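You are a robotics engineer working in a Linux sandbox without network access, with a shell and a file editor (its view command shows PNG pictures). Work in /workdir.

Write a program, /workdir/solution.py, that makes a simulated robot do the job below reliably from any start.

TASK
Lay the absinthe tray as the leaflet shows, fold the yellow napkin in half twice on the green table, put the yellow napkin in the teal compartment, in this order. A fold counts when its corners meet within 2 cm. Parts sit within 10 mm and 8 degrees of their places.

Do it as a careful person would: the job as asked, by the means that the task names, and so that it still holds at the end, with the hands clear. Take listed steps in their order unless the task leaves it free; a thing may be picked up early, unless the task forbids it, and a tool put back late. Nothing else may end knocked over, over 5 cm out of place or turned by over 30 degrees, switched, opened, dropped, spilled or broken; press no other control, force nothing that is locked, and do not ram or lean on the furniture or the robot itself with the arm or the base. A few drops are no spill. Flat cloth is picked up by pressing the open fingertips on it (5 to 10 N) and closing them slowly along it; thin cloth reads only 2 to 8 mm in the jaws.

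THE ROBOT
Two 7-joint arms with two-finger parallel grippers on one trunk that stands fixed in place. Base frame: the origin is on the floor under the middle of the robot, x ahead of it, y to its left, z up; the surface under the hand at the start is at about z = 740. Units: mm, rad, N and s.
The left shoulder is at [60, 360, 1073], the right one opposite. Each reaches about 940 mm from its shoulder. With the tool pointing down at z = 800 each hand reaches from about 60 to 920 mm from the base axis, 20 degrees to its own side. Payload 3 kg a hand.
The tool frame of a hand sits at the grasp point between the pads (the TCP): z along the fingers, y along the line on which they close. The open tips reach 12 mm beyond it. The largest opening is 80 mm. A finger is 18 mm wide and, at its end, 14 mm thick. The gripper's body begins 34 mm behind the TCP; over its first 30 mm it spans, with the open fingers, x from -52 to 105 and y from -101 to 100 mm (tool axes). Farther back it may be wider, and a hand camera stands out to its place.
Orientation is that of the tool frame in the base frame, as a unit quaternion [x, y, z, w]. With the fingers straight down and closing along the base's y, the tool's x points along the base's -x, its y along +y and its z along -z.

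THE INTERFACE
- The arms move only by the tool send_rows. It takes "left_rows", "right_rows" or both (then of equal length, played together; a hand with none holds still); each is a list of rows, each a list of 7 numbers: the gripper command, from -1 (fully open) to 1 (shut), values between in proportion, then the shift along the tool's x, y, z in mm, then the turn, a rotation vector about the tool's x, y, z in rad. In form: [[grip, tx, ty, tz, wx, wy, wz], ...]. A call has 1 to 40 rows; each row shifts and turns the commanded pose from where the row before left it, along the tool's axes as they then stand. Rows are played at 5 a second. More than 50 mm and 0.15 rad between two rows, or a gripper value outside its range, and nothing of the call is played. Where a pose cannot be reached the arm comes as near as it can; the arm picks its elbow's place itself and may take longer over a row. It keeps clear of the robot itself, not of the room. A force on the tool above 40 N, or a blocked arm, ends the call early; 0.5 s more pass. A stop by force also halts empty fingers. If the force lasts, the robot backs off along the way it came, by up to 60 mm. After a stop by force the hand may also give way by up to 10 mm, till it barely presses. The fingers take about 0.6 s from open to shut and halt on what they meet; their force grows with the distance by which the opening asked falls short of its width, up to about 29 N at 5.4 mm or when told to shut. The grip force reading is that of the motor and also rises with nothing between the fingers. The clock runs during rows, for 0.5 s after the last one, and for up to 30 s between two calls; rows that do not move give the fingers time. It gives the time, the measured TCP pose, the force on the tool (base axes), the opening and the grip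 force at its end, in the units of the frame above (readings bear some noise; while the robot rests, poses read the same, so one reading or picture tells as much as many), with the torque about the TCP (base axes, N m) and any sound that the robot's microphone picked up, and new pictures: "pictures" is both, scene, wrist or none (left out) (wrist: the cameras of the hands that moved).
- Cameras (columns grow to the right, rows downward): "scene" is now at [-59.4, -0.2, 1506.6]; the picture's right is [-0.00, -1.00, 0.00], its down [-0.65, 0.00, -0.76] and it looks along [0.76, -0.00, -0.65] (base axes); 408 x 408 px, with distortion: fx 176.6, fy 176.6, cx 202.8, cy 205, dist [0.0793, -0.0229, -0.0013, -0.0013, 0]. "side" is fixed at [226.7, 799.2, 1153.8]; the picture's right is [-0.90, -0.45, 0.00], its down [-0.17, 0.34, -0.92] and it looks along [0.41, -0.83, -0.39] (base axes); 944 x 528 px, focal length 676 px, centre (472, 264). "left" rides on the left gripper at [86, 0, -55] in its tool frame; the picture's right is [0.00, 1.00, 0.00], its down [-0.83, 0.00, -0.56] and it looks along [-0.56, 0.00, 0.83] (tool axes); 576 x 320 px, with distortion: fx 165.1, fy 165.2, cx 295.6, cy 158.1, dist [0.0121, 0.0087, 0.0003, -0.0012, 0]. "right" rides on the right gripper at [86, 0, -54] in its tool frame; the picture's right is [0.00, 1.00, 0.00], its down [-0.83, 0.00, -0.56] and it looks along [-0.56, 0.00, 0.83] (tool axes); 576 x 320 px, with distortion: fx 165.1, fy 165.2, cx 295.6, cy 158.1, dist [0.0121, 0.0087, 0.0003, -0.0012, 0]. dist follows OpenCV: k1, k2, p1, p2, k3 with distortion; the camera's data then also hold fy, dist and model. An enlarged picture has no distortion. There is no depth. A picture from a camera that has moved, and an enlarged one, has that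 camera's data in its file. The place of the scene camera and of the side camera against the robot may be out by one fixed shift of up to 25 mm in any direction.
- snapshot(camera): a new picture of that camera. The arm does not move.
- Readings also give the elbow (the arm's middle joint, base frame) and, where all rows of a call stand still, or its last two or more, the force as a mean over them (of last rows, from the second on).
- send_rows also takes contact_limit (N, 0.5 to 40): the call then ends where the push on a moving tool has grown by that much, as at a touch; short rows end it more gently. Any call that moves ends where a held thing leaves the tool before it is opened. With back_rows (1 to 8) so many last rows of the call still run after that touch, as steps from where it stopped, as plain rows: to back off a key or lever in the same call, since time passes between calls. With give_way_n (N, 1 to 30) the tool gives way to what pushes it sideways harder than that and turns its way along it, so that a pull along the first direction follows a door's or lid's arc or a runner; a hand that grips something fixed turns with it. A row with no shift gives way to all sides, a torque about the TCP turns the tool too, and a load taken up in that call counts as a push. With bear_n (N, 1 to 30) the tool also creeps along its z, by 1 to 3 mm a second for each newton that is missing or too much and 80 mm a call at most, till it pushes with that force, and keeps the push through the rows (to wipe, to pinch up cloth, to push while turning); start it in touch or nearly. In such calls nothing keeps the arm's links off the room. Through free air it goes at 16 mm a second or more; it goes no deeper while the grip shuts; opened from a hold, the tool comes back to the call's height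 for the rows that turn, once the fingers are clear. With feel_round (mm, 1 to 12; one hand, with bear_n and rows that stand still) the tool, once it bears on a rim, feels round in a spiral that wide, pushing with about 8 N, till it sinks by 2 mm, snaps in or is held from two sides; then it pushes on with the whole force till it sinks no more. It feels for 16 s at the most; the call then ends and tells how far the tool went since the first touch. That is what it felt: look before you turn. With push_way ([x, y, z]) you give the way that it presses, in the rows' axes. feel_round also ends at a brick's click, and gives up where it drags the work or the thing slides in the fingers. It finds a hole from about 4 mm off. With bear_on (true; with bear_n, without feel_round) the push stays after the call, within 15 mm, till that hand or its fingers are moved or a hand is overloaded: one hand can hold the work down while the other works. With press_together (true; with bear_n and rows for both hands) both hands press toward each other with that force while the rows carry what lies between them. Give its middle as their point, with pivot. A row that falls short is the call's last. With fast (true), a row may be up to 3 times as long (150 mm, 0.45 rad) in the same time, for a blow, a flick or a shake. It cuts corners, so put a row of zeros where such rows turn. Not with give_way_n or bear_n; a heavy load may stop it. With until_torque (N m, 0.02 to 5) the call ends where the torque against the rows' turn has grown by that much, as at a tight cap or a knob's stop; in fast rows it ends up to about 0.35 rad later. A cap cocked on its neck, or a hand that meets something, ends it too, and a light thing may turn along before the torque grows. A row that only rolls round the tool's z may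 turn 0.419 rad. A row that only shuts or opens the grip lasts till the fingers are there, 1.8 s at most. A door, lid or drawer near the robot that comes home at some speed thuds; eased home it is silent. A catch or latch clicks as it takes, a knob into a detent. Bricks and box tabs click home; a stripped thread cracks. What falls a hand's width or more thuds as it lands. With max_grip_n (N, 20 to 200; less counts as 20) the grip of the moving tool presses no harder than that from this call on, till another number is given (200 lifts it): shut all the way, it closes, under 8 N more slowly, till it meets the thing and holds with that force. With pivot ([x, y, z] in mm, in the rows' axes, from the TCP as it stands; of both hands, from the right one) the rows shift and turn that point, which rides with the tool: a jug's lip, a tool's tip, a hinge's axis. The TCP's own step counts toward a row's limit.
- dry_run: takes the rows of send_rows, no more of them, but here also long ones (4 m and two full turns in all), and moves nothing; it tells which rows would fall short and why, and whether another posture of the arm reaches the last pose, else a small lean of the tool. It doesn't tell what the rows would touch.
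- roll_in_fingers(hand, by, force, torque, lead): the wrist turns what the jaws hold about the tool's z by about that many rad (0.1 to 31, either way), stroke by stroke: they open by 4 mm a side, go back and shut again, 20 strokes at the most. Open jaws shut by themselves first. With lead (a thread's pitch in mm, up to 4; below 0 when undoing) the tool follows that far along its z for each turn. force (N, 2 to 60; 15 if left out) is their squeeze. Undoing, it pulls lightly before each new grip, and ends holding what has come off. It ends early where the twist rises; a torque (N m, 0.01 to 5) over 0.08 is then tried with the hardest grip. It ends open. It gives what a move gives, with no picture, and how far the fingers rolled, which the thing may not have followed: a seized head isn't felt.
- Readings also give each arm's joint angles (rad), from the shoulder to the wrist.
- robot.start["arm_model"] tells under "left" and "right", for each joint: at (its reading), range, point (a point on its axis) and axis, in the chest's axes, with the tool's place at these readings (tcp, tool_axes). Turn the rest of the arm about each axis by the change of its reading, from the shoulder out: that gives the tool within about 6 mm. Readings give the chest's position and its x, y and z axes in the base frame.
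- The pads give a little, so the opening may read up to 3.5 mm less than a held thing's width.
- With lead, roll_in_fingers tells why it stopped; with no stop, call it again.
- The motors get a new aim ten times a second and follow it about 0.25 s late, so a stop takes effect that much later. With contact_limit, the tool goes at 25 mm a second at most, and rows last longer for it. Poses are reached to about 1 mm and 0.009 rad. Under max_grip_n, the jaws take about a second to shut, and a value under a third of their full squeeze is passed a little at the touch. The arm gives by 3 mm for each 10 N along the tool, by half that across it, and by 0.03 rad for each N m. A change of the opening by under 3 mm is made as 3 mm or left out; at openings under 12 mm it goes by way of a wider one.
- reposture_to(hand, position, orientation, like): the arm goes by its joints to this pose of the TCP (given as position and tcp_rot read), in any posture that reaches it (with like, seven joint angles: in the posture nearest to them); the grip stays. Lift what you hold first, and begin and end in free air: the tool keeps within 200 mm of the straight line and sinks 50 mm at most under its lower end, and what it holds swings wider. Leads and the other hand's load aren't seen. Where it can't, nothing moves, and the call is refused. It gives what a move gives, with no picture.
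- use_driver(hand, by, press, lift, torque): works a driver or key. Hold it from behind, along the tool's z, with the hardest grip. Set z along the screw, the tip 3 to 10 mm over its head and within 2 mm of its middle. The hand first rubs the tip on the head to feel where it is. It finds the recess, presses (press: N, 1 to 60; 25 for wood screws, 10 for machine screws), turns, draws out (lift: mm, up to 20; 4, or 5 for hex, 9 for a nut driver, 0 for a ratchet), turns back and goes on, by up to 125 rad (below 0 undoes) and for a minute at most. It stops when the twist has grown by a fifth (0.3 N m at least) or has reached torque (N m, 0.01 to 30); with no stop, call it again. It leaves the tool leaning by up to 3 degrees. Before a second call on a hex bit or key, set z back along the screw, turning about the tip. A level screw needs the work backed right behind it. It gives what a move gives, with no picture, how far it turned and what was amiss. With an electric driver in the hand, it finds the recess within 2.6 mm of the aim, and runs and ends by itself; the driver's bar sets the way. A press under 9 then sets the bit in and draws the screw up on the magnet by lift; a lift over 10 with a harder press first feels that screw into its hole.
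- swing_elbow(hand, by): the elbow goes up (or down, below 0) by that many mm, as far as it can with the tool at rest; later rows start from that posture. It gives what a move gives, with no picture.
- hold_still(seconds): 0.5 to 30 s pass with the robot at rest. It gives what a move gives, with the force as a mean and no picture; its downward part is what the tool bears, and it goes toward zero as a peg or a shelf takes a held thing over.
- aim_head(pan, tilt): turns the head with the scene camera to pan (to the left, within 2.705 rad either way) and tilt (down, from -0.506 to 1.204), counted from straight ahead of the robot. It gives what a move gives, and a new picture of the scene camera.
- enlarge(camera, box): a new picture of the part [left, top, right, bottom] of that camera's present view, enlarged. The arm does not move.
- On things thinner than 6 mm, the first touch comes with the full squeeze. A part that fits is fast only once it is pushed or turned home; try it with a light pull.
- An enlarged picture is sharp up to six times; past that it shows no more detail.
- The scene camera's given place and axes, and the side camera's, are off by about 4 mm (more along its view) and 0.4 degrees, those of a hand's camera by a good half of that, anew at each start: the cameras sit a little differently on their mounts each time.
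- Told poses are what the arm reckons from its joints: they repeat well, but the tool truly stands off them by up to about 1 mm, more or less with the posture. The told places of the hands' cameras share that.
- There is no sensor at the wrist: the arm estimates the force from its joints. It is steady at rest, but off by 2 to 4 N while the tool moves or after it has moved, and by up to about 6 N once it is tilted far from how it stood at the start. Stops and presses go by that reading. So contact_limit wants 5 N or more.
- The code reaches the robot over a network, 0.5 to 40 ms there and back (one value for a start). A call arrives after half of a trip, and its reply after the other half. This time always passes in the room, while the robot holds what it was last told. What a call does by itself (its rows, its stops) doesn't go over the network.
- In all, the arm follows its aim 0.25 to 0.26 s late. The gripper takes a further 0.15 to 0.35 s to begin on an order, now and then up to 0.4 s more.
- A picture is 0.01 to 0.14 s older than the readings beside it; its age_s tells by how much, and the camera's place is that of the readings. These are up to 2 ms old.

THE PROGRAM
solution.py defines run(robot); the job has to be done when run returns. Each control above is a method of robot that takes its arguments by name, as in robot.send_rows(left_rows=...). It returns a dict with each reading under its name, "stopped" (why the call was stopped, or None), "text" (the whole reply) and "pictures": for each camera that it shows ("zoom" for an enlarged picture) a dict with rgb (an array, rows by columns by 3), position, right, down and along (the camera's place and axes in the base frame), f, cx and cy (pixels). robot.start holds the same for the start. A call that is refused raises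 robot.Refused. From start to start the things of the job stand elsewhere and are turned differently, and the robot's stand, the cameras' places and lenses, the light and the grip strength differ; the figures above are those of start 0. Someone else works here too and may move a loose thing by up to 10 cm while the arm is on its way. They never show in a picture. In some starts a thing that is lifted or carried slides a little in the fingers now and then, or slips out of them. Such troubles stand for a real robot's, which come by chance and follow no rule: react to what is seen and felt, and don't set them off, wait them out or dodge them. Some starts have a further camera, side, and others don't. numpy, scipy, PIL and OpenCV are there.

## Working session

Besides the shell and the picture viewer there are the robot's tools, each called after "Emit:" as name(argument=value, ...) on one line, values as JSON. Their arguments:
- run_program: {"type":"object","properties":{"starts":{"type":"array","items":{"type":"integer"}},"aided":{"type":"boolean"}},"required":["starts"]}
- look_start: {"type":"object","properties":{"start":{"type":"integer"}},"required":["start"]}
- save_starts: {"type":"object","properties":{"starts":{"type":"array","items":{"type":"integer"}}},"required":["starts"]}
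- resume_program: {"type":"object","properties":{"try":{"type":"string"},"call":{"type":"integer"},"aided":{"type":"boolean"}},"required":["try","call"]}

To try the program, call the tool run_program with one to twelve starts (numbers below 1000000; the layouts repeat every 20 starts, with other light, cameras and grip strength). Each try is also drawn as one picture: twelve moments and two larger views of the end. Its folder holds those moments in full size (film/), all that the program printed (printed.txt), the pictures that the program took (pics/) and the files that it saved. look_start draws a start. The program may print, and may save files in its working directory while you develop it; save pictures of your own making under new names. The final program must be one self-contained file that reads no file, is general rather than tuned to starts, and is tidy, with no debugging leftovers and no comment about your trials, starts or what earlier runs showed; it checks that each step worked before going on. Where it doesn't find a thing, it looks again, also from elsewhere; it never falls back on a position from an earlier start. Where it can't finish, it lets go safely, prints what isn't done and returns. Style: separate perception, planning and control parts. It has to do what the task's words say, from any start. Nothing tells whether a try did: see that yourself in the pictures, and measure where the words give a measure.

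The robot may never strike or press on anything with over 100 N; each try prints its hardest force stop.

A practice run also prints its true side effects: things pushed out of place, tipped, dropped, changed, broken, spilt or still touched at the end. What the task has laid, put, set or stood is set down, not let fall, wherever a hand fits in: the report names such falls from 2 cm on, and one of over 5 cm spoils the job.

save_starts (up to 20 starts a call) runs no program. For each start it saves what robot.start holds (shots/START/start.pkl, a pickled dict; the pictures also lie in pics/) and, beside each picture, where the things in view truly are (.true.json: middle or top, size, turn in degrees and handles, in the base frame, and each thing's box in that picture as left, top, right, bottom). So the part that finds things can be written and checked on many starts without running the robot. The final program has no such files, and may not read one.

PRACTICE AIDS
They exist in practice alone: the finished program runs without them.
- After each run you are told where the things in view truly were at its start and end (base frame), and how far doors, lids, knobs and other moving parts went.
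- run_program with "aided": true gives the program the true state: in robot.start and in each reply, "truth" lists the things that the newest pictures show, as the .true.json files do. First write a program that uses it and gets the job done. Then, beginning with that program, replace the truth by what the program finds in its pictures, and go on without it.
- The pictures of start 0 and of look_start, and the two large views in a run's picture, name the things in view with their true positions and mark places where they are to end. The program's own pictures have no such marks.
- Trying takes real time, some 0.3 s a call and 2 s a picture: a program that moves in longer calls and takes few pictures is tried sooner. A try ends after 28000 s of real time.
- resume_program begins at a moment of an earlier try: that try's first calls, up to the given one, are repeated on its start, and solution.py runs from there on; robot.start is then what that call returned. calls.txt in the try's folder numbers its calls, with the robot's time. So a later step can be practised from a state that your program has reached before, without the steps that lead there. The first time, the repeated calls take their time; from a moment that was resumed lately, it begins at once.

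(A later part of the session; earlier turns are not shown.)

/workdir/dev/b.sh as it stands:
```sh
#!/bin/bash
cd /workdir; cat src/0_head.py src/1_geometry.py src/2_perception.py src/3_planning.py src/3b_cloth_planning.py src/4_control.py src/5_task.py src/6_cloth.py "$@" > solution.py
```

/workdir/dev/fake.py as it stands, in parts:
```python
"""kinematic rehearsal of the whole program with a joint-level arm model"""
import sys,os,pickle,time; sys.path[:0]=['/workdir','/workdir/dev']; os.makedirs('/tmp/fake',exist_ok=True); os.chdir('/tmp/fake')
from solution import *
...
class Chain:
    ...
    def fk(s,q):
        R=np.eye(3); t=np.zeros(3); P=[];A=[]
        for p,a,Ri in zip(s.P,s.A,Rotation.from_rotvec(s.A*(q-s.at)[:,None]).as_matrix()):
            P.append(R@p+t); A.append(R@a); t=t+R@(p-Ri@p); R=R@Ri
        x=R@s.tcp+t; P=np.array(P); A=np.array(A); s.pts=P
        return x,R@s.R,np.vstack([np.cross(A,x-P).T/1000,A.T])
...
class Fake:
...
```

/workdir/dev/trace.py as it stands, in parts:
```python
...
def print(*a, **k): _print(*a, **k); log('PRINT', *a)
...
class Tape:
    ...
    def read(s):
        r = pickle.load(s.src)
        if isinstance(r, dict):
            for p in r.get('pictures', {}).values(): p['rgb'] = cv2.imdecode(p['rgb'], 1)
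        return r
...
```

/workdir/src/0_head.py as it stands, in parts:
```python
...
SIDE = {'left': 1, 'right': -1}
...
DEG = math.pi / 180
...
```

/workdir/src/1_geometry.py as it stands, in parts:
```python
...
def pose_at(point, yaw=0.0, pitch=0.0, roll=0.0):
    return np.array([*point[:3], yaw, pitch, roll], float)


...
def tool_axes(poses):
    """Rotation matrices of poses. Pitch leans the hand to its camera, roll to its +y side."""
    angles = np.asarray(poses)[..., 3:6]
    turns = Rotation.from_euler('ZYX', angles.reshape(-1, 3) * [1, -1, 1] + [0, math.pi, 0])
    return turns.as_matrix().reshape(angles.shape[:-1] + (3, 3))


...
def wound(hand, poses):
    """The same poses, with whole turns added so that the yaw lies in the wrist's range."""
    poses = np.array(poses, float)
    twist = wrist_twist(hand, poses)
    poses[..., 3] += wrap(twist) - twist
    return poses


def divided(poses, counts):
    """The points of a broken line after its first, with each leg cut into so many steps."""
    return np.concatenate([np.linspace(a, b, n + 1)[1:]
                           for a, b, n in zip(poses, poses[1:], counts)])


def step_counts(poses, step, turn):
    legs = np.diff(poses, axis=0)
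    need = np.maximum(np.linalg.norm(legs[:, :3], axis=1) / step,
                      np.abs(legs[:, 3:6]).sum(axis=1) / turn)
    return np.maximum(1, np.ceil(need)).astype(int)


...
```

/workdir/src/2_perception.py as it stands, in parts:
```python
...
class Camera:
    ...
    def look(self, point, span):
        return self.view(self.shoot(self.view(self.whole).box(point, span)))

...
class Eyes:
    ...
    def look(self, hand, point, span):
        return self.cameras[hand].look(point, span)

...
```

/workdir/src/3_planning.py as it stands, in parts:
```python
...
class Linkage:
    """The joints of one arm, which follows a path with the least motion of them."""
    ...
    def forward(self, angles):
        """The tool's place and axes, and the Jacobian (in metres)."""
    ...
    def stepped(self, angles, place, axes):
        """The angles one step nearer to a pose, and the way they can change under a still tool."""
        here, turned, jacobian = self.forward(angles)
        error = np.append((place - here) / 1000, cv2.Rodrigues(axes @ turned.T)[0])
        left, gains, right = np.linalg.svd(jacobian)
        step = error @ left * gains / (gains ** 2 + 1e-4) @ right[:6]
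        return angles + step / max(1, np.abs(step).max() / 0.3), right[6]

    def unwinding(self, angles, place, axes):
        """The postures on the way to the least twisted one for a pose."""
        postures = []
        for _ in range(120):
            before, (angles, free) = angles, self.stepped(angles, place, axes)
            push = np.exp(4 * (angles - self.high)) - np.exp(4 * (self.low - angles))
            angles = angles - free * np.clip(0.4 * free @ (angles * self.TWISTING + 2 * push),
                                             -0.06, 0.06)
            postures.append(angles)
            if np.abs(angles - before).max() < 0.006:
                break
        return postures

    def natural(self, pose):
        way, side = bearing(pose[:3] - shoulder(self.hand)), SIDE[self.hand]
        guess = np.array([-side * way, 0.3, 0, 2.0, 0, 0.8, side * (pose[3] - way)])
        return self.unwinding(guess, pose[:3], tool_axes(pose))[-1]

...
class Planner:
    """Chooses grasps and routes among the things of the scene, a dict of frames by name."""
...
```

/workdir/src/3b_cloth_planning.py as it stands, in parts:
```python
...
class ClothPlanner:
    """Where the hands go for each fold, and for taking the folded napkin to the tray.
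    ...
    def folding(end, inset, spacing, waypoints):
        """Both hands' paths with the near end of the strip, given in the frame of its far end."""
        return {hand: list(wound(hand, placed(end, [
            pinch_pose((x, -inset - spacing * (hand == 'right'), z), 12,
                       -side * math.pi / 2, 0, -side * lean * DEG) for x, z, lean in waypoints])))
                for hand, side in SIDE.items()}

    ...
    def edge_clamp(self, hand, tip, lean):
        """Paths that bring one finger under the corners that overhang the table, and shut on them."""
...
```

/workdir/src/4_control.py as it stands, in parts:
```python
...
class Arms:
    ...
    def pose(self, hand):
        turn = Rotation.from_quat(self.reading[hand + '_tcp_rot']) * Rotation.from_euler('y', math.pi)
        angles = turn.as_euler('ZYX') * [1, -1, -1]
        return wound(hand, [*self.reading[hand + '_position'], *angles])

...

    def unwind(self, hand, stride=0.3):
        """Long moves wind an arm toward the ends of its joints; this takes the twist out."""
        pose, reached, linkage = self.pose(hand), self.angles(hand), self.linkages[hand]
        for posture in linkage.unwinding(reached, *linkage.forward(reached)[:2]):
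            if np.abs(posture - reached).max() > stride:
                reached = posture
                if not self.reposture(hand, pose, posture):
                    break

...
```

```bash
cd /workdir && ls runs | tail -20; cat runs/076_*/log.txt | cut -c1-260 | head -80
```

```text
071_start564
071_start565
071_start568
071_start579
072_start581
072_start584
073_start585
073_start599
074_start585
075_start601
075_start604
075_start605
075_start608
075_start619
075_start621
076_start626
076_start627
076_start636
076_start637
076_start638
  rec table fit 0.89 err [-7.3,-0.,0.,0.] cpu 1.19 #0
  rec leaflet fit 0.84 err [4.3,0.9,0.,0.3] cpu 1.39 #0
  rec tray fit 0.84 err [-0.5,1.1,0.,0.2] cpu 3.53 #0
  rec rest fit 0.78 err [-0.1,-0.6,0.,0.3] cpu 1.48 #0
  rec saucer fit 0.92 err [-0.1,0.8,0.,-0.] cpu 0.61 #0
  rec carafe fit 0.62 err [0.8,0.3,0.,0.] cpu 0.60 #0
  rec spoon fit 0.61 err [-1.9,0.4,0.,0.2] cpu 2.25 #0
  rec cube fit 0.65 err [0.6,0.6,0.,2.4] cpu 1.10 #0
  rec glass fit 0.43 err [0.3,0.7,0.,-0.] cpu 1.12 #0
F 470.00 y -50 look 0 {32: 'ok', 27: 'ok', 22: 'ok', 19: 'ok', 16: 'ok'} [0.5,0.2,0.1,2.2,-0.,0.7,-0.9] #0
F 470.00 y -50 look 20 {32: 'ok', 27: 'ok', 22: 'ok', 19: 'ok', 16: 'ok'} [0.7,0.1,-0.,2.5,-0.6,0.3,-0.4] #0
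F 470.00 y 10 look 0 {32: 'ok', 27: 'ok', 22: 'ok', 19: 'ok', 16: 'ok'} [0.5,0.2,0.,2.3,-0.,0.7,-1.] #0
F 470.00 y 10 look 20 {32: 'ok', 27: 'ok', 22: 'ok', 19: 'ok', 16: 'ok'} [0.6,0.,-0.,2.6,-0.7,0.3,-0.4] #0
F 470.00 y 60 look 0 {32: 'ok', 27: 'ok', 22: 'ok', 19: 'ok', 16: 'ok'} [0.5,0.1,-0.,2.4,0.,0.6,-1.1] #0
F 470.00 y 60 look 20 {32: 'ok', 27: 'ok', 22: 'ok', 19: 'ok', 16: 'ok'} [0.5,-0.,-0.,2.7,-0.7,0.2,-0.5] #0
F 470.00 y 100 look 0 {32: 'ok', 27: 'ok', 22: 'ok', 19: 'ok', 16: 'ok'} [0.4,0.1,-0.1,2.5,0.,0.6,-1.2] #0
NAP clamp True 0.00 0.00 lean 27 F [0.9,1.3,-0.3] #0
 clamp [0.6,0.5,-0.2,2.4,-2.4,0.2,1.2] [1.3,0.7,-0.5,2.2,-0.9,0.,0.3] #0
 raised [1.5,0.6,-1.2,2.5,-2.,-0.5,1.] [0.9,0.3,0.,2.4,-0.5,0.3,-0.3] #0
  STOP left None [-21.8,0.4,-5.6] [438.2,164.4,838.4,-1.6,0.,-0.1] [0.8,0.5,-0.4,2.1,-2.9,-0.6,1.8] ['left hand out of reach, approached as far as the arm can: row 5 (row 5: joint 5, 6 at its end (1 is at the shoulder); short by 9.0 mm and 0.017 rad)'] #0
  STOP right None [-14.3,0.3,-2.9] [445.7,34.3,841.1,1.6,0.,0.] [0.6,0.4,0.2,2.2,-0.2,0.5,-0.7] ['left hand out of reach, approached as far as the arm can: row 5 (row 5: joint 5, 6 at its end (1 is at the shoulder); short by 9.0 mm and 0.017 rad)'] #0
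the left hand fell short #0
  STOP left None [-0.6,-25.8,-71.3] [437.6,168.6,847.1,-1.6,0.,-0.1] [0.8,0.5,-0.4,2.1,-2.9,-0.6,1.8] ['left hand out of reach, approached as far as the arm can: row 1 (row 1: joint 5, 6 at its end (1 is at the shoulder); short by 33.0 mm and 0.017 rad)'] #0
  STOP right None [0.1,14.6,-40.4] [445.8,18.9,880.7,1.6,0.,0.] [0.6,0.3,0.2,2.3,-0.1,0.6,-0.7] ['left hand out of reach, approached as far as the arm can: row 1 (row 1: joint 5, 6 at its end (1 is at the shoulder); short by 33.0 mm and 0.017 rad)'] #0
F 470.00 y 100 look 20 {32: 'ok', 27: 'ok', 22: 'Lr', 19: 'Lr', 16: 'Lr'} [1.6,0.6,-1.4,2.3,-2.2,-0.5,1.1] #0
  STOP left None [-18.5,-24.,0.7] [486.5,205.,911.7,-1.6,0.,-0.2] [0.9,0.4,-0.7,2.1,-2.9,-0.6,1.7] ['left hand out of reach, approached as far as the arm can: row 3 (row 3: joint 5, 6 at its end (1 is at the shoulder); short by 6.0 mm and 0.052 rad)'] #0
F 470.00 y 140 look 0 the left hand fell short #0
F 470.00 y 140 look 20 {32: 'ok', 27: 'ok', 22: 'Lr', 19: 'Lr', 16: 'Lr'} [1.5,0.5,-1.4,2.4,-2.2,-0.5,1.] #0
  rec table fit 0.94 err [-1.3,-0.,0.,0.] cpu 1.27 #0
  rec leaflet fit 0.84 err [2.7,-0.1,0.,0.5] cpu 1.44 #0
  rec tray fit 0.82 err [-0.4,0.7,0.,0.2] cpu 3.56 #0
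  rec rest fit 0.81 err [0.6,0.,0.,0.5] cpu 1.49 #0
  rec saucer fit 0.91 err [1.4,0.6,0.,0.] cpu 0.61 #0
  rec carafe fit 0.66 err [0.3,0.4,0.,0.] cpu 0.60 #0
  rec spoon fit 0.66 err [0.1,-0.4,0.,-0.3] cpu 2.26 #0
  rec cube fit 0.50 err [0.6,0.4,0.,-1.4] cpu 1.10 #0
  rec glass fit 0.44 err [1.2,1.2,0.,-0.] cpu 0.99 #0
F 370.00 y -50 look 0 {32: 'ok', 27: 'ok', 22: 'ok', 19: 'ok', 16: 'ok'} [0.6,0.,0.2,2.5,-0.,0.6,-0.8] #0
F 370.00 y -50 look 20 {32: 'ok', 27: 'ok', 22: 'ok', 19: 'ok', 16: 'ok'} [0.6,-0.1,0.2,2.7,-0.7,0.4,-0.1] #0
F 370.00 y 10 look 0 {32: 'ok', 27: 'ok', 22: 'ok', 19: 'ok', 16: 'ok'} [0.6,-0.1,0.1,2.6,0.,0.6,-0.9] #0
F 370.00 y 10 look 20 {32: 'ok', 27: 'ok', 22: 'ok', 19: 'ok', 16: 'ok'} [0.4,-0.2,0.3,2.8,-0.7,0.3,-0.2] #0
F 370.00 y 60 look 0 {32: 'ok', 27: 'ok', 22: 'ok', 19: 'ok', 16: 'ok'} [0.6,-0.1,-0.,2.7,-0.,0.6,-1.] #0
F 370.00 y 60 look 20 {32: 'ok', 27: 'ok', 22: 'ok', 19: 'ok', 16: 'ok'} [0.4,-0.3,0.2,2.9,-0.7,0.2,-0.4] #0
F 370.00 y 100 look 0 {32: 'ok', 27: 'ok', 22: 'ok', 19: 'ok', 16: 'ok'} [0.6,-0.2,-0.2,2.8,-0.1,0.6,-1.1] #0
NAP clamp True 0.00 0.00 lean 27 F [1.7,0.6,0.7] #0
 clamp [0.2,0.3,0.3,2.7,-2.3,0.4,1.1] [1.1,0.5,-0.2,2.3,-1.5,0.3,0.8] #0
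 raised [0.1,0.1,0.3,2.9,-0.9,0.1,-0.3] [0.7,0.3,0.2,2.4,-0.6,0.3,-0.1] #0
 raised [-0.1,0.1,0.5,2.6,-0.2,0.4,-1.] [0.4,0.4,0.4,2.2,-0.3,0.6,-0.6] #0
F 370.00 y 100 look 20 {32: 'ok', 27: 'ok', 22: 'ok', 19: 'ok', 16: 'ok'} [0.2,-0.3,0.3,3.,-0.5,0.1,-0.6] #0
F 370.00 y 140 look 0 {32: 'ok', 27: 'ok', 22: 'ok', 19: 'ok', 16: 'ok'} [0.5,-0.2,-0.2,2.8,-0.1,0.6,-1.1] #0
F 370.00 y 140 look 20 {32: 'ok', 27: 'ok', 22: 'ok', 19: 'ok', 16: 'ok'} [0.5,-0.4,-0.2,3.,-0.9,0.2,-0.5] #0
  rec table fit 0.77 err [-0.4,0.,0.,0.] cpu 1.18 #0
  rec leaflet fit 0.85 err [-0.2,0.8,0.,-0.4] cpu 1.42 #0
  rec tray fit 0.85 err [0.1,1.8,0.,-0.2] cpu 3.60 #0
  rec rest fit 0.86 err [-0.5,0.3,0.,-0.2] cpu 1.51 #0
  rec saucer fit 0.94 err [-1.,1.6,0.,-0.] cpu 0.64 #0
  rec carafe fit 0.58 err [-0.6,-0.1,0.,0.] cpu 0.63 #0
  rec spoon fit 0.75 err [-0.8,0.8,0.,-0.9] cpu 2.32 #0
  rec cube fit 0.53 err [-0.3,1.1,-1.,1.2] cpu 1.12 #0
  rec glass fit 0.48 err [-0.9,-0.1,0.,-0.] cpu 1.12 #0
F 270.00 y -50 look 0 {32: 'Lt', 27: 'Lt', 22: 'ok', 19: 'ok', 16: 'ok'} [0.8,-0.1,0.1,2.7,0.,0.6,-0.7] #0
  REFUSED reposture right [274.7,-138.8,911.,1.6,-0.,0.3] #0
F 270.00 y -50 look 20 {32: 'Lt', 27: 'La', 22: 'La', 19: 'La', 16: 'La'} [0.7,-0.2,0.3,2.8,-0.6,0.4,-0.] #0
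  REFUSED reposture right [274.8,-138.8,911.,1.6,0.,0.3] #0
F 270.00 y 10 look 0 {32: 'Lt', 27: 'Lt', 22: 'ok', 19: 'ok', 16: 'ok'} [0.9,-0.3,-0.1,2.9,-0.1,0.6,-0.7] #0
NAP clamp True 0.00 0.00 lean 22 F [-0.6,0.4,0.1] #0
 clamp [0.6,0.3,0.3,2.7,-1.9,0.4,1.1] [0.3,0.4,0.6,2.6,-1.8,0.5,1.] #0
 raised [0.5,0.,0.4,2.9,-0.8,0.2,0.1] [0.2,0.1,0.7,2.8,-0.9,0.2,0.2] #0
 raised [0.3,0.1,0.4,2.7,-0.1,0.4,-0.7] [-0.1,0.2,0.9,2.7,-0.3,0.4,-0.5] #0
F 270.00 y 10 look 20 {32: 'Lt', 27: 'Lt', 22: 'ok', 19: 'ok', 16: 'ok'} [0.6,-0.4,0.4,3.,-0.4,0.3,-0.2] #0
F 270.00 y 60 look 0 {32: 'Lt', 27: 'Lt', 22: 'ok', 19: 'ok', 16: 'ok'} [0.8,-0.4,-0.1,3.,-0.1,0.6,-0.8] #0
  REFUSED reposture left [275.7,148.4,911.,-1.6,-0.,-0.3] #0
F 270.00 y 60 look 20 {32: 'Lt', 27: 'Lt', 22: 'ok', 19: 'La', 16: 'ok'} [-0.,-1.6,1.6,3.,1.5,1.2,-1.5] #0
  REFUSED reposture left [275.7,148.4,911.,-1.6,-0.,-0.3] #0
F 270.00 y 100 look 0 {32: 'La', 27: 'La', 22: 'La', 19: 'La', 16: 'La'} [0.4,-0.5,0.3,3.,0.2,0.6,-1.1] #0
  STOP left None [14.9,0.2,-0.6] [289.9,189.2,910.4,-1.6,-0.,-0.2] [-0.3,-1.7,1.5,3.,1.5,1.5,-1.7] ['left hand out of reach, approached as far as the arm can: row 4 (row 4: joint 4 at its end (1 is at the shoulder); short by 7.0 mm and 0.07 rad)'] #0
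F 270.00 y 100 look 20 the left hand fell short #0
  REFUSED reposture left [289.9,189.2,910.4,-1.6,-0.,-0.2] #0
F 270.00 y 140 look 0 {32: 'La', 27: 'La', 22: 'La', 19: 'La', 16: 'La'} [-0.2,-0.8,0.9,3.,0.8,0.8,-1.6] #0
  STOP left None [23.4,-0.1,0.7] [298.4,228.9,911.7,-1.6,-0.,-0.1] [-0.4,-1.5,1.4,3.,1.4,1.4,-1.9] ['left hand out of reach, approached as far as the arm can: row 3 (row 3: joint 4 at its end (1 is at the shoulder); short by 7.0 mm and 0.07 rad)'] #0
```

```bash
cd /workdir && for r in runs/075*; do echo $r; grep -E "VARIANT|NAP (front|B|a |c |d |f |folded|diag|strip)" $r/log.txt | cut -c1-200; done; sed -n 80,200p <(cat runs/076_*/log.txt | cut -c1-200) | grep -v "  rec"
```

```text
runs/075_start601
VARIANT A 1 0 45 25 #0
NAP strip 0.00 w 147.0 hang 27.0 [[309,77],[301,69],[2,70],[6,73]] #35
NAP front -0.71 hang 27.53 #39
NAP a [[-8,76,1],[-11,66,1],[-276,64,51],[-277,66,53]] [0.5,0.3,0.2,2.6,-1.6,0.2,0.7] #46
NAP c [[-8,76,1],[-11,66,1],[-88,63,95],[-87,65,97]] [0.1,0.4,0.5,2.2,-0.3,0.6,-0.9] #50
NAP B [-10.2,7.7] -1.3 w 136.9 [[1,68,1],[-2,58,1],[-79,54,95],[-78,56,97]] #52
NAP d [[14,67,1],[9,56,0],[-14,62,31],[-13,65,32]] [0.1,0.7,0.4,1.9,-0.3,0.7,-1.] #54
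NAP f [[14,67,1],[10,56,1],[11,68,3],[14,71,2]] [-0.1,0.2,0.6,2.1,-0.,1.,-1.1] #59
NAP folded S 14.6 [[-1,2],[9,-2],[-2,-1],[-5,1]] #65
NAP folded S 14.6 [[-2,2],[9,-1],[-1,-2],[-5,1]] #80
NAP diag -13.26 #80
runs/075_start604
VARIANT Z (0, -20, 20, 0) #0
NAP strip -0.83 w 149.0 hang 26.1 [[308,76],[301,69],[2,67],[6,73]] #36
NAP front -0.41 hang 32.14 #40
NAP B [18.2,-2.8] 5.9 w 142.1 [[-26,80,1],[-30,65,1],[207,41,99],[208,48,97]] #65
NAP c [[-32,78,1],[-36,61,1],[82,60,101],[83,66,99]] [-0.1,0.6,0.6,2.1,-1.,0.5,-0.2] #67
NAP d [[-35,76,1],[-39,61,1],[11,59,36],[12,65,34]] [0.1,0.6,0.4,2.2,-1.6,0.4,0.4] #69
NAP f [[-67,77,1],[-71,61,1],[-40,69,3],[-37,71,7]] [-0.2,0.1,0.7,2.5,-0.8,0.4,-0.3] #73
NAP folded S 36.3 [[-13,7],[-17,-8],[14,-1],[17,2]] #73
runs/075_start605
VARIANT A 1 1 32 45 #0
NAP strip 0.15 w 148.0 hang 29.6 [[312,78],[300,71],[4,64],[9,72]] #35
NAP front -1.54 hang 32.96 #39
NAP a [[-30,85,1],[-35,73,1],[-273,61,102],[-272,68,100]] [0.7,0.1,0.,2.7,-0.7,0.2,-0.1] #46
NAP c [[-30,85,1],[-35,73,1],[-87,60,104],[-87,67,101]] [0.2,0.5,0.3,2.1,-0.1,0.6,-0.9] #50
NAP B [-29.7,16.1] 2.1 w 137.6 [[2,69,1],[-3,57,1],[-56,46,104],[-55,53,101]] #52
NAP d [[9,67,1],[4,55,0],[-16,59,39],[-16,66,36]] [0.,0.7,0.5,1.9,-0.3,0.7,-0.8] #54
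NAP f [[10,66,2],[5,55,1],[10,65,4],[12,70,3]] [-0.3,0.2,0.8,2.2,-0.1,1.,-1.] #59
NAP folded S 16.7 [[-2,1],[9,-4],[-1,1],[-6,3]] #65
NAP folded S 14.2 [[-3,2],[7,-3],[1,-3],[-5,4]] #82
NAP diag -8.79 #82
runs/075_start608
VARIANT A 0.60 0 75 0 #0
NAP strip -1.06 w 147.5 hang 21.2 [[308,77],[298,69],[0,69],[5,73]] #35
NAP front -0.75 hang 28.14 #39
NAP a [[-34,80,1],[-36,68,1],[-278,63,94],[-277,68,95]] [0.6,0.3,0.1,2.5,-0.6,0.2,-0.4] #46
NAP c [[-34,80,1],[-35,68,1],[-88,62,99],[-87,67,99]] [0.1,0.7,0.4,1.8,-0.3,0.8,-0.9] #50
NAP B [-34.5,11.2] -0.5 w 138.1 [[0,69,1],[-1,57,1],[-54,50,99],[-53,55,99]] #52
NAP d [[11,67,1],[7,56,0],[-12,61,35],[-13,66,34]] [-0.,1.,0.6,1.5,-0.5,1.,-0.8] #54
NAP f [[11,68,2],[8,56,1],[13,67,4],[16,71,3]] [-0.3,0.6,0.9,1.8,-0.4,1.1,-0.9] #59
NAP folded S 17.6 [[-2,-1],[10,-4],[-2,1],[-6,4]] #65
NAP folded S 18.1 [[-2,-1],[10,-4],[-1,1],[-6,4]] #80
NAP diag 2.69 #80
runs/075_start619
VARIANT A 1 0 60 10 #0
NAP strip 0.90 w 149.0 hang 26.5 [[311,76],[302,68],[6,70],[8,75]] #36
NAP front -0.81 hang 31.85 #40
NAP a [[-28,85,1],[-30,73,1],[-273,67,93],[-273,72,94]] [0.5,0.1,0.2,2.7,-0.8,0.2,-0.1] #47
NAP c [[-28,85,1],[-30,73,1],[-89,66,98],[-88,71,99]] [0.1,0.5,0.4,2.2,-0.2,0.6,-0.9] #51
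NAP B [-27.8,16.8] 0.8 w 136.1 [[1,68,1],[-1,56,1],[-60,50,98],[-59,55,99]] #53
NAP d [[13,63,1],[8,51,1],[-16,65,34],[-16,70,35]] [0.,0.7,0.5,2.,-0.3,0.7,-0.9] #55
NAP f [[14,63,1],[9,51,1],[9,68,3],[12,73,1]] [-0.3,0.2,0.7,2.2,-0.1,1.,-1.1] #60
NAP folded S 22.1 [[1,3],[13,-1],[-4,-2],[-9,1]] #66
NAP folded S 22.0 [[1,2],[13,0],[-4,-3],[-9,1]] #81
NAP diag -5.79 #81
runs/075_start621
VARIANT Z (0, 20, -20, 0) #0
NAP strip 0.30 w 148.5 hang 25.7 [[308,77],[300,69],[1,70],[5,73]] #36
NAP front -0.56 hang 25.95 #40
NAP B [21.3,1.1] 3.7 w 142.4 [[-32,81,1],[-36,64,1],[204,55,94],[205,58,94]] #65
NAP c [[-36,79,1],[-40,62,1],[85,68,95],[85,71,95]] [2.5,-0.8,-2.,2.3,-1.5,0.8,0.1] #67
NAP d [[-37,80,1],[-41,63,1],[9,68,33],[10,71,32]] [2.6,-0.9,-2.1,2.5,-1.9,0.9,0.5] #69
NAP f [[-61,79,1],[-66,64,1],[-36,72,2],[-33,73,6]] [1.9,-0.7,-1.3,2.7,-1.4,0.9,0.1] #74
NAP folded S 34.2 [[-12,7],[-16,-9],[13,1],[16,2]] #74
  STOP left None [23.4,-0.1,0.7] [298.4,228.9,911.7,-1.6,-0.,-0.1] [-0.4,-1.5,1.4,3.,1.4,1.4,-1.9] ['left hand out of reach, approached as far as the arm can: row 3 (row 3: joint 4 at its end (1 is at
F 270.00 y 140 look 20 the left hand fell short #0
F 420.00 y -50 look 0 {32: 'ok', 27: 'ok', 22: 'ok', 19: 'ok', 16: 'ok'} [0.6,0.1,0.1,2.4,-0.,0.6,-0.9] #0
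F 420.00 y -50 look 20 {32: 'ok', 27: 'ok', 22: 'ok', 19: 'ok', 16: 'ok'} [0.6,0.,0.1,2.6,-0.7,0.4,-0.2] #0
F 420.00 y 10 look 0 {32: 'ok', 27: 'ok', 22: 'ok', 19: 'ok', 16: 'ok'} [0.5,0.,0.1,2.5,-0.,0.6,-1.] #0
F 420.00 y 10 look 20 {32: 'ok', 27: 'ok', 22: 'ok', 19: 'ok', 16: 'ok'} [0.5,-0.1,0.1,2.7,-0.7,0.3,-0.3] #0
F 420.00 y 60 look 0 {32: 'ok', 27: 'ok', 22: 'ok', 19: 'ok', 16: 'ok'} [0.5,-0.,-0.,2.6,0.,0.6,-1.1] #0
F 420.00 y 60 look 20 {32: 'ok', 27: 'ok', 22: 'ok', 19: 'ok', 16: 'ok'} [0.4,-0.1,0.1,2.8,-0.7,0.2,-0.4] #0
F 420.00 y 100 look 0 {32: 'ok', 27: 'ok', 22: 'ok', 19: 'ok', 16: 'ok'} [0.5,-0.1,-0.1,2.6,-0.,0.6,-1.1] #0
NAP clamp True 0.00 0.00 lean 27 F [0.4,1.2,0.9] #0
 clamp [0.4,0.4,0.,2.5,-2.3,0.3,1.2] [1.2,0.6,-0.4,2.2,-1.3,0.2,0.6] #0
 raised [0.5,0.1,-0.,2.8,-0.8,0.1,-0.4] [0.7,0.3,0.1,2.4,-0.5,0.3,-0.2] #0
 raised [0.2,0.2,0.3,2.6,-0.1,0.4,-1.] [0.5,0.4,0.3,2.2,-0.2,0.6,-0.6] #0
F 420.00 y 100 look 20 {32: 'ok', 27: 'ok', 22: 'ok', 19: 'ok', 16: 'ok'} [0.2,-0.2,0.2,2.9,-0.6,0.1,-0.6] #0
F 420.00 y 140 look 0 {32: 'ok', 27: 'ok', 22: 'ok', 19: 'ok', 16: 'ok'} [0.4,-0.1,-0.1,2.7,-0.,0.6,-1.2] #0
F 420.00 y 140 look 20 {32: 'ok', 27: 'ok', 22: 'ok', 19: 'ok', 16: 'ok'} [0.1,-0.2,0.1,2.9,-0.6,0.1,-0.7] #0
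F 320.00 y -50 look 0 {32: 'ok', 27: 'ok', 22: 'ok', 19: 'ok', 16: 'ok'} [0.7,-0.,0.1,2.6,0.,0.6,-0.7] #0
  STOP right None [114.5,94.9,-0.2] [439.5,-44.1,910.8,1.6,-0.,0.2] [0.3,0.1,0.4,2.5,-0.4,0.4,-0.5] ['right hand out of reach, approached as far as the arm can: row 7 (row 7: the arm would meet the ot
F 320.00 y -50 look 20 the right hand fell short #0
F 320.00 y 10 look 0 {32: 'ok', 27: 'ok', 22: 'ok', 19: 'ok', 16: 'ok'} [0.7,-0.2,0.1,2.7,0.,0.6,-0.9] #0
NAP clamp True 0.00 0.00 lean 27 F [0.5,2.1,2.3] #0
 clamp [0.5,0.4,0.3,2.6,-1.9,0.5,1.1] [0.4,0.4,0.4,2.6,-1.9,0.5,1.1] #0
 raised [0.3,0.1,0.4,2.8,-0.9,0.2,-0.] [0.2,0.1,0.5,2.7,-0.9,0.2,0.] #0
 raised [0.1,0.2,0.6,2.6,-0.3,0.4,-0.7] [-0.,0.2,0.7,2.5,-0.4,0.4,-0.6] #0
F 320.00 y 10 look 20 {32: 'ok', 27: 'ok', 22: 'ok', 19: 'ok', 16: 'ok'} [0.4,-0.3,0.4,2.9,-0.6,0.3,-0.2] #0
F 320.00 y 60 look 0 {32: 'ok', 27: 'ok', 22: 'ok', 19: 'ok', 16: 'ok'} [0.7,-0.3,-0.1,2.8,-0.,0.6,-0.9] #0
  STOP left None [114.9,-95.4,-0.3] [439.9,53.6,910.7,-1.6,0.,-0.2] [0.7,0.,0.,2.5,-0.3,0.4,-0.6] ['left hand out of reach, approached as far as the arm can: row 6 (row 6: the arm would meet the other
F 320.00 y 60 look 20 the left hand fell short #0
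F 320.00 y 100 look 0 {32: 'ok', 27: 'ok', 22: 'ok', 19: 'ok', 16: 'ok'} [0.6,-0.3,-0.1,2.9,-0.1,0.6,-1.] #0
  REFUSED reposture left [325.4,189.,911.,-1.6,-0.,-0.3] #0
F 320.00 y 100 look 20 {32: 'La', 27: 'La', 22: 'ok', 19: 'ok', 16: 'ok'} [-0.2,-1.,1.4,3.,1.3,0.6,-1.7] #0
  REFUSED reposture left [325.5,188.9,911.,-1.6,0.,-0.3] #0
F 320.00 y 140 look 0 {32: 'Lt', 27: 'ok', 22: 'ok', 19: 'ok', 16: 'ok'} [0.2,-0.4,0.3,3.,0.2,0.6,-1.3] #0
  STOP left None [10.3,0.3,-0.4] [335.3,229.3,910.6,-1.6,0.,-0.2] [-0.4,-1.,1.3,3.,1.3,0.8,-1.9] ['left hand out of reach, approached as far as the arm can: row 5 (row 5: joint 4 at its end (1 is at t
  STOP right None [10.3,-0.1,0.6] [335.3,50.9,911.6,1.6,0.,0.2] [0.9,0.1,0.1,2.5,-0.4,0.5,-0.2] ['right hand out of reach, approached as far as the arm can: row 5 (row 5: the arm would meet the other 
F 320.00 y 140 look 20 {32: 'La', 27: 'La', 22: 'La', 19: 'La', 16: 'La'} [-0.4,-1.,1.3,3.,1.3,0.8,-1.9] #0
```

```bash
cd /workdir && cp -r src old/src_fo1 && python3 - <<'EOF'
import re
p='src/3_planning.py'; s=open(p).read()
s=s.replace('''    def unwinding(self, angles, place, axes):
        """The postures on the way to the least twisted one for a pose."""
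        postures = []
''','''    def unwinding(self, angles, place, axes, splay=0):
        """The postures on the way to the least twisted one for a pose, its elbow out by splay."""
        postures, twisting = [], self.TWISTING * (1, 1, 1, 1, not splay, 1, 1)
''').replace('''            angles = angles - free * np.clip(0.4 * free @ (angles * self.TWISTING + 2 * push),
                                             -0.06, 0.06)
''','''            slope = free @ ((angles - splay) * twisting + 2 * push)
            angles = angles - free * np.clip(0.4 * slope, -0.06, 0.06)
''')
open(p,'w').write(s)
p='src/4_control.py'; s=open(p).read()
s=s.replace("def unwind(self, hand, stride=0.3):","def unwind(self, hand, splay=0, stride=0.3):").replace("linkage.unwinding(reached, *linkage.forward(reached)[:2])","linkage.unwinding(reached, *linkage.forward(reached)[:2], splay)")
open(p,'w').write(s)
EOF
cat > /tmp/t1.py <<'EOF'
import sys; sys.path[:0]=['/workdir','/workdir/dev']
from fake import *
r=Fake(6); 
for F,y in ((470,100),(470,-50),(370,100),(320,140),(270,60),(270,-50)):
  for splay in (0,0.6,1.0,1.3):
    out=[]
    for hand,side in SIDE.items():
        L=Linkage(hand,r.start); P=ClothPlanner(Planner({'table':np.array([F,0,740,0.])},{}))
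        tip=np.array([F-25,y+64*side,741]); look=pose_at(tip+(60,25*side,170),-side*math.pi/2); look=wound(hand,look)
        q=L.natural(look); q=L.unwinding(q,look[:3],tool_axes(look),splay)[-1]; q0=q.copy()
        a,c=P.edge_clamp(hand,tip,(27 if F>300 else 22)*DEG); end=np.array([min(640,F+235),y+72,740,0])
        path=np.array([look]+[p[:6] for p in a+c]+P.folding(end,8,130,P.RAISING+P.LOWERING)[hand]); path=divided(path,step_counts(path,10,.03)); Q=[]
        for p in path:
            for _ in range(2): q,_=L.stepped(q,p[:3],tool_axes(p))
            Q.append(q)
        Q=np.array(Q); e0=r.C[hand].fk(q0); el=r.C[hand].pts[3]
        out.append('%s q0 %s el %s j6min %.2f j5min %.2f j4max %.2f'%(hand[0],q0.round(1),el.round(),Q[:,5].min(),Q[:,4].min(),Q[:,3].max()))
    print(F,y,splay,*out)
print(L.low,L.high)
EOF
bash dev/b.sh dev/trace.py; python3 /tmp/t1.py
```

```text
470 100 0 l q0 [ 0.4  0.1  0.   2.5 -0.   0.6 -1.2] el [ 153.  324. 1384.] j6min -0.13 j5min -2.36 j4max 2.80 r q0 [ 0.7  0.3  0.   2.1 -0.   0.7 -0.9] el [ 194. -249. 1349.] j6min -0.02 j5min -0.82 j4max 2.38
470 100 0.6 l q0 [-0.2  0.1  0.6  2.5 -0.1  0.6 -1.2] el [ 157.  335. 1384.] j6min 0.13 j5min -2.23 j4max 2.77 r q0 [ 0.1  0.4  0.6  2.1 -0.3  0.8 -0.7] el [ 229. -292. 1344.] j6min 0.33 j5min -1.51 j4max 2.35
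470 100 1.0 l q0 [-0.6  0.1  1.   2.5 -0.1  0.6 -1.1] el [ 163.  349. 1383.] j6min 0.19 j5min -2.19 j4max 2.75 r q0 [-0.2  0.5  1.   2.1 -0.6  0.8 -0.5] el [ 267. -336. 1325.] j6min 0.52 j5min -1.67 j4max 2.32
470 100 1.3 l q0 [-0.9  0.2  1.3  2.5 -0.3  0.6 -1. ] el [ 174.  379. 1379.] j6min 0.22 j5min -2.18 j4max 2.74 r q0 [-0.4  0.7  1.2  2.  -0.9  1.  -0.3] el [ 306. -383. 1287.] j6min 0.71 j5min -1.79 j4max 2.29
470 -50 0 l q0 [ 0.6  0.2  0.   2.2 -0.   0.7 -0.9] el [ 184.  271. 1362.] j6min -0.16 j5min -1.05 j4max 2.50 r q0 [ 0.5  0.1  0.   2.4 -0.   0.6 -1.1] el [ 163. -309. 1379.] j6min -1.52 j5min -2.21 j4max 2.55
470 -50 0.6 l q0 [ 0.1  0.3  0.6  2.2 -0.2  0.7 -0.8] el [ 210.  307. 1358.] j6min 0.29 j5min -1.70 j4max 2.47 r q0 [-0.1  0.1  0.6  2.4 -0.1  0.6 -1. ] el [ 173. -329. 1378.] j6min 0.18 j5min -2.07 j4max 2.69
470 -50 1.0 l q0 [-0.3  0.4  1.   2.2 -0.5  0.8 -0.6] el [ 240.  349. 1345.] j6min 0.43 j5min -1.79 j4max 2.44 r q0 [-0.5  0.2  1.   2.4 -0.3  0.7 -0.9] el [ 185. -354. 1375.] j6min 0.26 j5min -2.06 j4max 2.67
470 -50 1.3 l q0 [-0.5  0.6  1.2  2.2 -0.8  0.9 -0.4] el [ 278.  402. 1313.] j6min 0.59 j5min -1.86 j4max 2.42 r q0 [-0.8  0.4  1.2  2.4 -0.5  0.7 -0.7] el [ 209. -402. 1361.] j6min 0.32 j5min -2.06 j4max 2.65
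370 100 0 l q0 [ 0.5 -0.2  0.   2.8  0.   0.6 -1.1] el [  80.  350. 1399.] j6min 0.12 j5min -2.29 j4max 2.89 r q0 [ 0.8  0.1  0.   2.4 -0.   0.6 -0.7] el [ 143. -270. 1376.] j6min 0.14 j5min -1.41 j4max 2.44
370 100 0.6 l q0 [-0.1 -0.2  0.6  2.8  0.2  0.6 -1.3] el [  62.  314. 1396.] j6min -0.63 j5min -0.47 j4max 2.96 r q0 [ 0.2  0.2  0.6  2.4 -0.1  0.6 -0.6] el [ 163. -289. 1375.] j6min 0.37 j5min -1.63 j4max 2.42
370 100 1.0 l q0 [-0.5 -0.3  1.   2.7  0.5  0.6 -1.4] el [  41.  272. 1387.] j6min -0.62 j5min -0.00 j4max 2.96 r q0 [-0.2  0.2  1.   2.4 -0.3  0.7 -0.5] el [ 188. -312. 1370.] j6min 0.48 j5min -1.70 j4max 2.40
370 100 1.3 l q0 [-0.7 -0.6  1.3  2.7  0.8  0.8 -1.7] el [   3.  200. 1352.] j6min -0.06 j5min 0.80 j4max 2.84 r q0 [-0.4  0.4  1.2  2.3 -0.6  0.8 -0.3] el [ 232. -354. 1351.] j6min 0.58 j5min -1.76 j4max 2.38
320 140 0 l q0 [ 0.4 -0.4  0.   3.   0.   0.6 -1.2] el [  22.  377. 1397.] j6min -0.80 j5min -0.48 j4max 3.14 r q0 [ 0.9  0.1  0.   2.4 -0.   0.6 -0.6] el [ 131. -261. 1376.] j6min 0.23 j5min -1.24 j4max 2.42
320 140 0.6 l q0 [-0.1 -0.5  0.7  2.9  0.5  0.6 -1.5] el [ -13.  301. 1386.] j6min -0.80 j5min -0.64 j4max 3.14 r q0 [ 0.4  0.2  0.6  2.4 -0.1  0.6 -0.5] el [ 152. -277. 1375.] j6min 0.43 j5min -1.51 j4max 2.39
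320 140 1.0 l q0 [-0.5 -0.7  1.1  2.9  0.9  0.8 -1.7] el [ -51.  220. 1346.] j6min -0.80 j5min -0.00 j4max 3.14 r q0 [-0.   0.2  1.   2.4 -0.3  0.7 -0.4] el [ 180. -296. 1370.] j6min 0.53 j5min -1.60 j4max 2.37
320 140 1.3 l q0 [-0.6 -0.9  1.3  2.9  1.1  1.  -1.9] el [ -81.  155. 1285.] j6min 0.53 j5min 1.12 j4max 2.98 r q0 [-0.3  0.4  1.2  2.3 -0.6  0.8 -0.2] el [ 228. -331. 1352.] j6min 0.62 j5min -1.67 j4max 2.36
270 60 0 l q0 [ 0.7 -0.4  0.   3.   0.   0.6 -0.9] el [  29.  387. 1397.] j6min -0.57 j5min -1.17 j4max 3.03 r q0 [ 0.9 -0.1  0.   2.7  0.   0.6 -0.6] el [  88. -323. 1396.] j6min 0.25 j5min -1.61 j4max 2.70
270 60 0.6 l q0 [ 0.2 -0.5  0.7  2.9  0.5  0.6 -1.2] el [ -26.  324. 1386.] j6min -0.46 j5min -0.58 j4max 3.06 r q0 [ 0.4 -0.1  0.6  2.7  0.1  0.6 -0.7] el [  68. -308. 1395.] j6min 0.35 j5min -1.71 j4max 2.70
270 60 1.0 l q0 [-0.2 -0.7  1.1  2.9  0.9  0.8 -1.5] el [ -86.  258. 1347.] j6min -0.52 j5min 0.61 j4max 2.97 r q0 [-0.  -0.2  1.   2.7  0.3  0.6 -0.8] el [  45. -291. 1392.] j6min -0.14 j5min -0.18 j4max 2.75
270 60 1.3 l q0 [-0.4 -0.9  1.3  2.9  1.1  1.  -1.6] el [-133.  204. 1285.] j6min 0.53 j5min 1.11 j4max 2.92 r q0 [-0.3 -0.3  1.3  2.7  0.6  0.7 -1. ] el [   1. -259. 1378.] j6min -0.13 j5min 0.55 j4max 2.72
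270 -50 0 l q0 [ 0.9 -0.1  0.   2.7  0.   0.6 -0.7] el [  84.  329. 1397.] j6min 0.25 j5min -1.66 j4max 2.73 r q0 [ 0.7 -0.4  0.   2.9  0.   0.6 -0.8] el [  35. -383. 1398.] j6min 0.10 j5min -2.05 j4max 3.01
270 -50 0.6 l q0 [ 0.4 -0.2  0.6  2.7  0.2  0.6 -0.8] el [  61.  311. 1396.] j6min 0.34 j5min -1.75 j4max 2.74 r q0 [ 0.2 -0.4  0.6  2.9  0.4  0.6 -1.1] el [ -17. -326. 1388.] j6min -0.43 j5min -0.59 j4max 3.04
270 -50 1.0 l q0 [-0.  -0.2  1.   2.7  0.3  0.6 -0.9] el [  34.  291. 1391.] j6min -0.16 j5min -0.03 j4max 2.78 r q0 [-0.2 -0.6  1.1  2.9  0.8  0.8 -1.4] el [ -76. -263. 1354.] j6min -0.47 j5min 0.56 j4max 2.97
270 -50 1.3 l q0 [-0.3 -0.4  1.3  2.7  0.7  0.7 -1.1] el [ -19.  252. 1371.] j6min -0.15 j5min 0.66 j4max 2.73 r q0 [-0.4 -0.9  1.3  2.8  1.1  1.  -1.6] el [-129. -207. 1291.] j6min 0.51 j5min 1.10 j4max 2.90
[-2.86 -1.73 -2.86  0.1  -2.86 -0.58 -3.65] [2.86 1.73 2.86 3.04 2.86 3.12 2.08]
```

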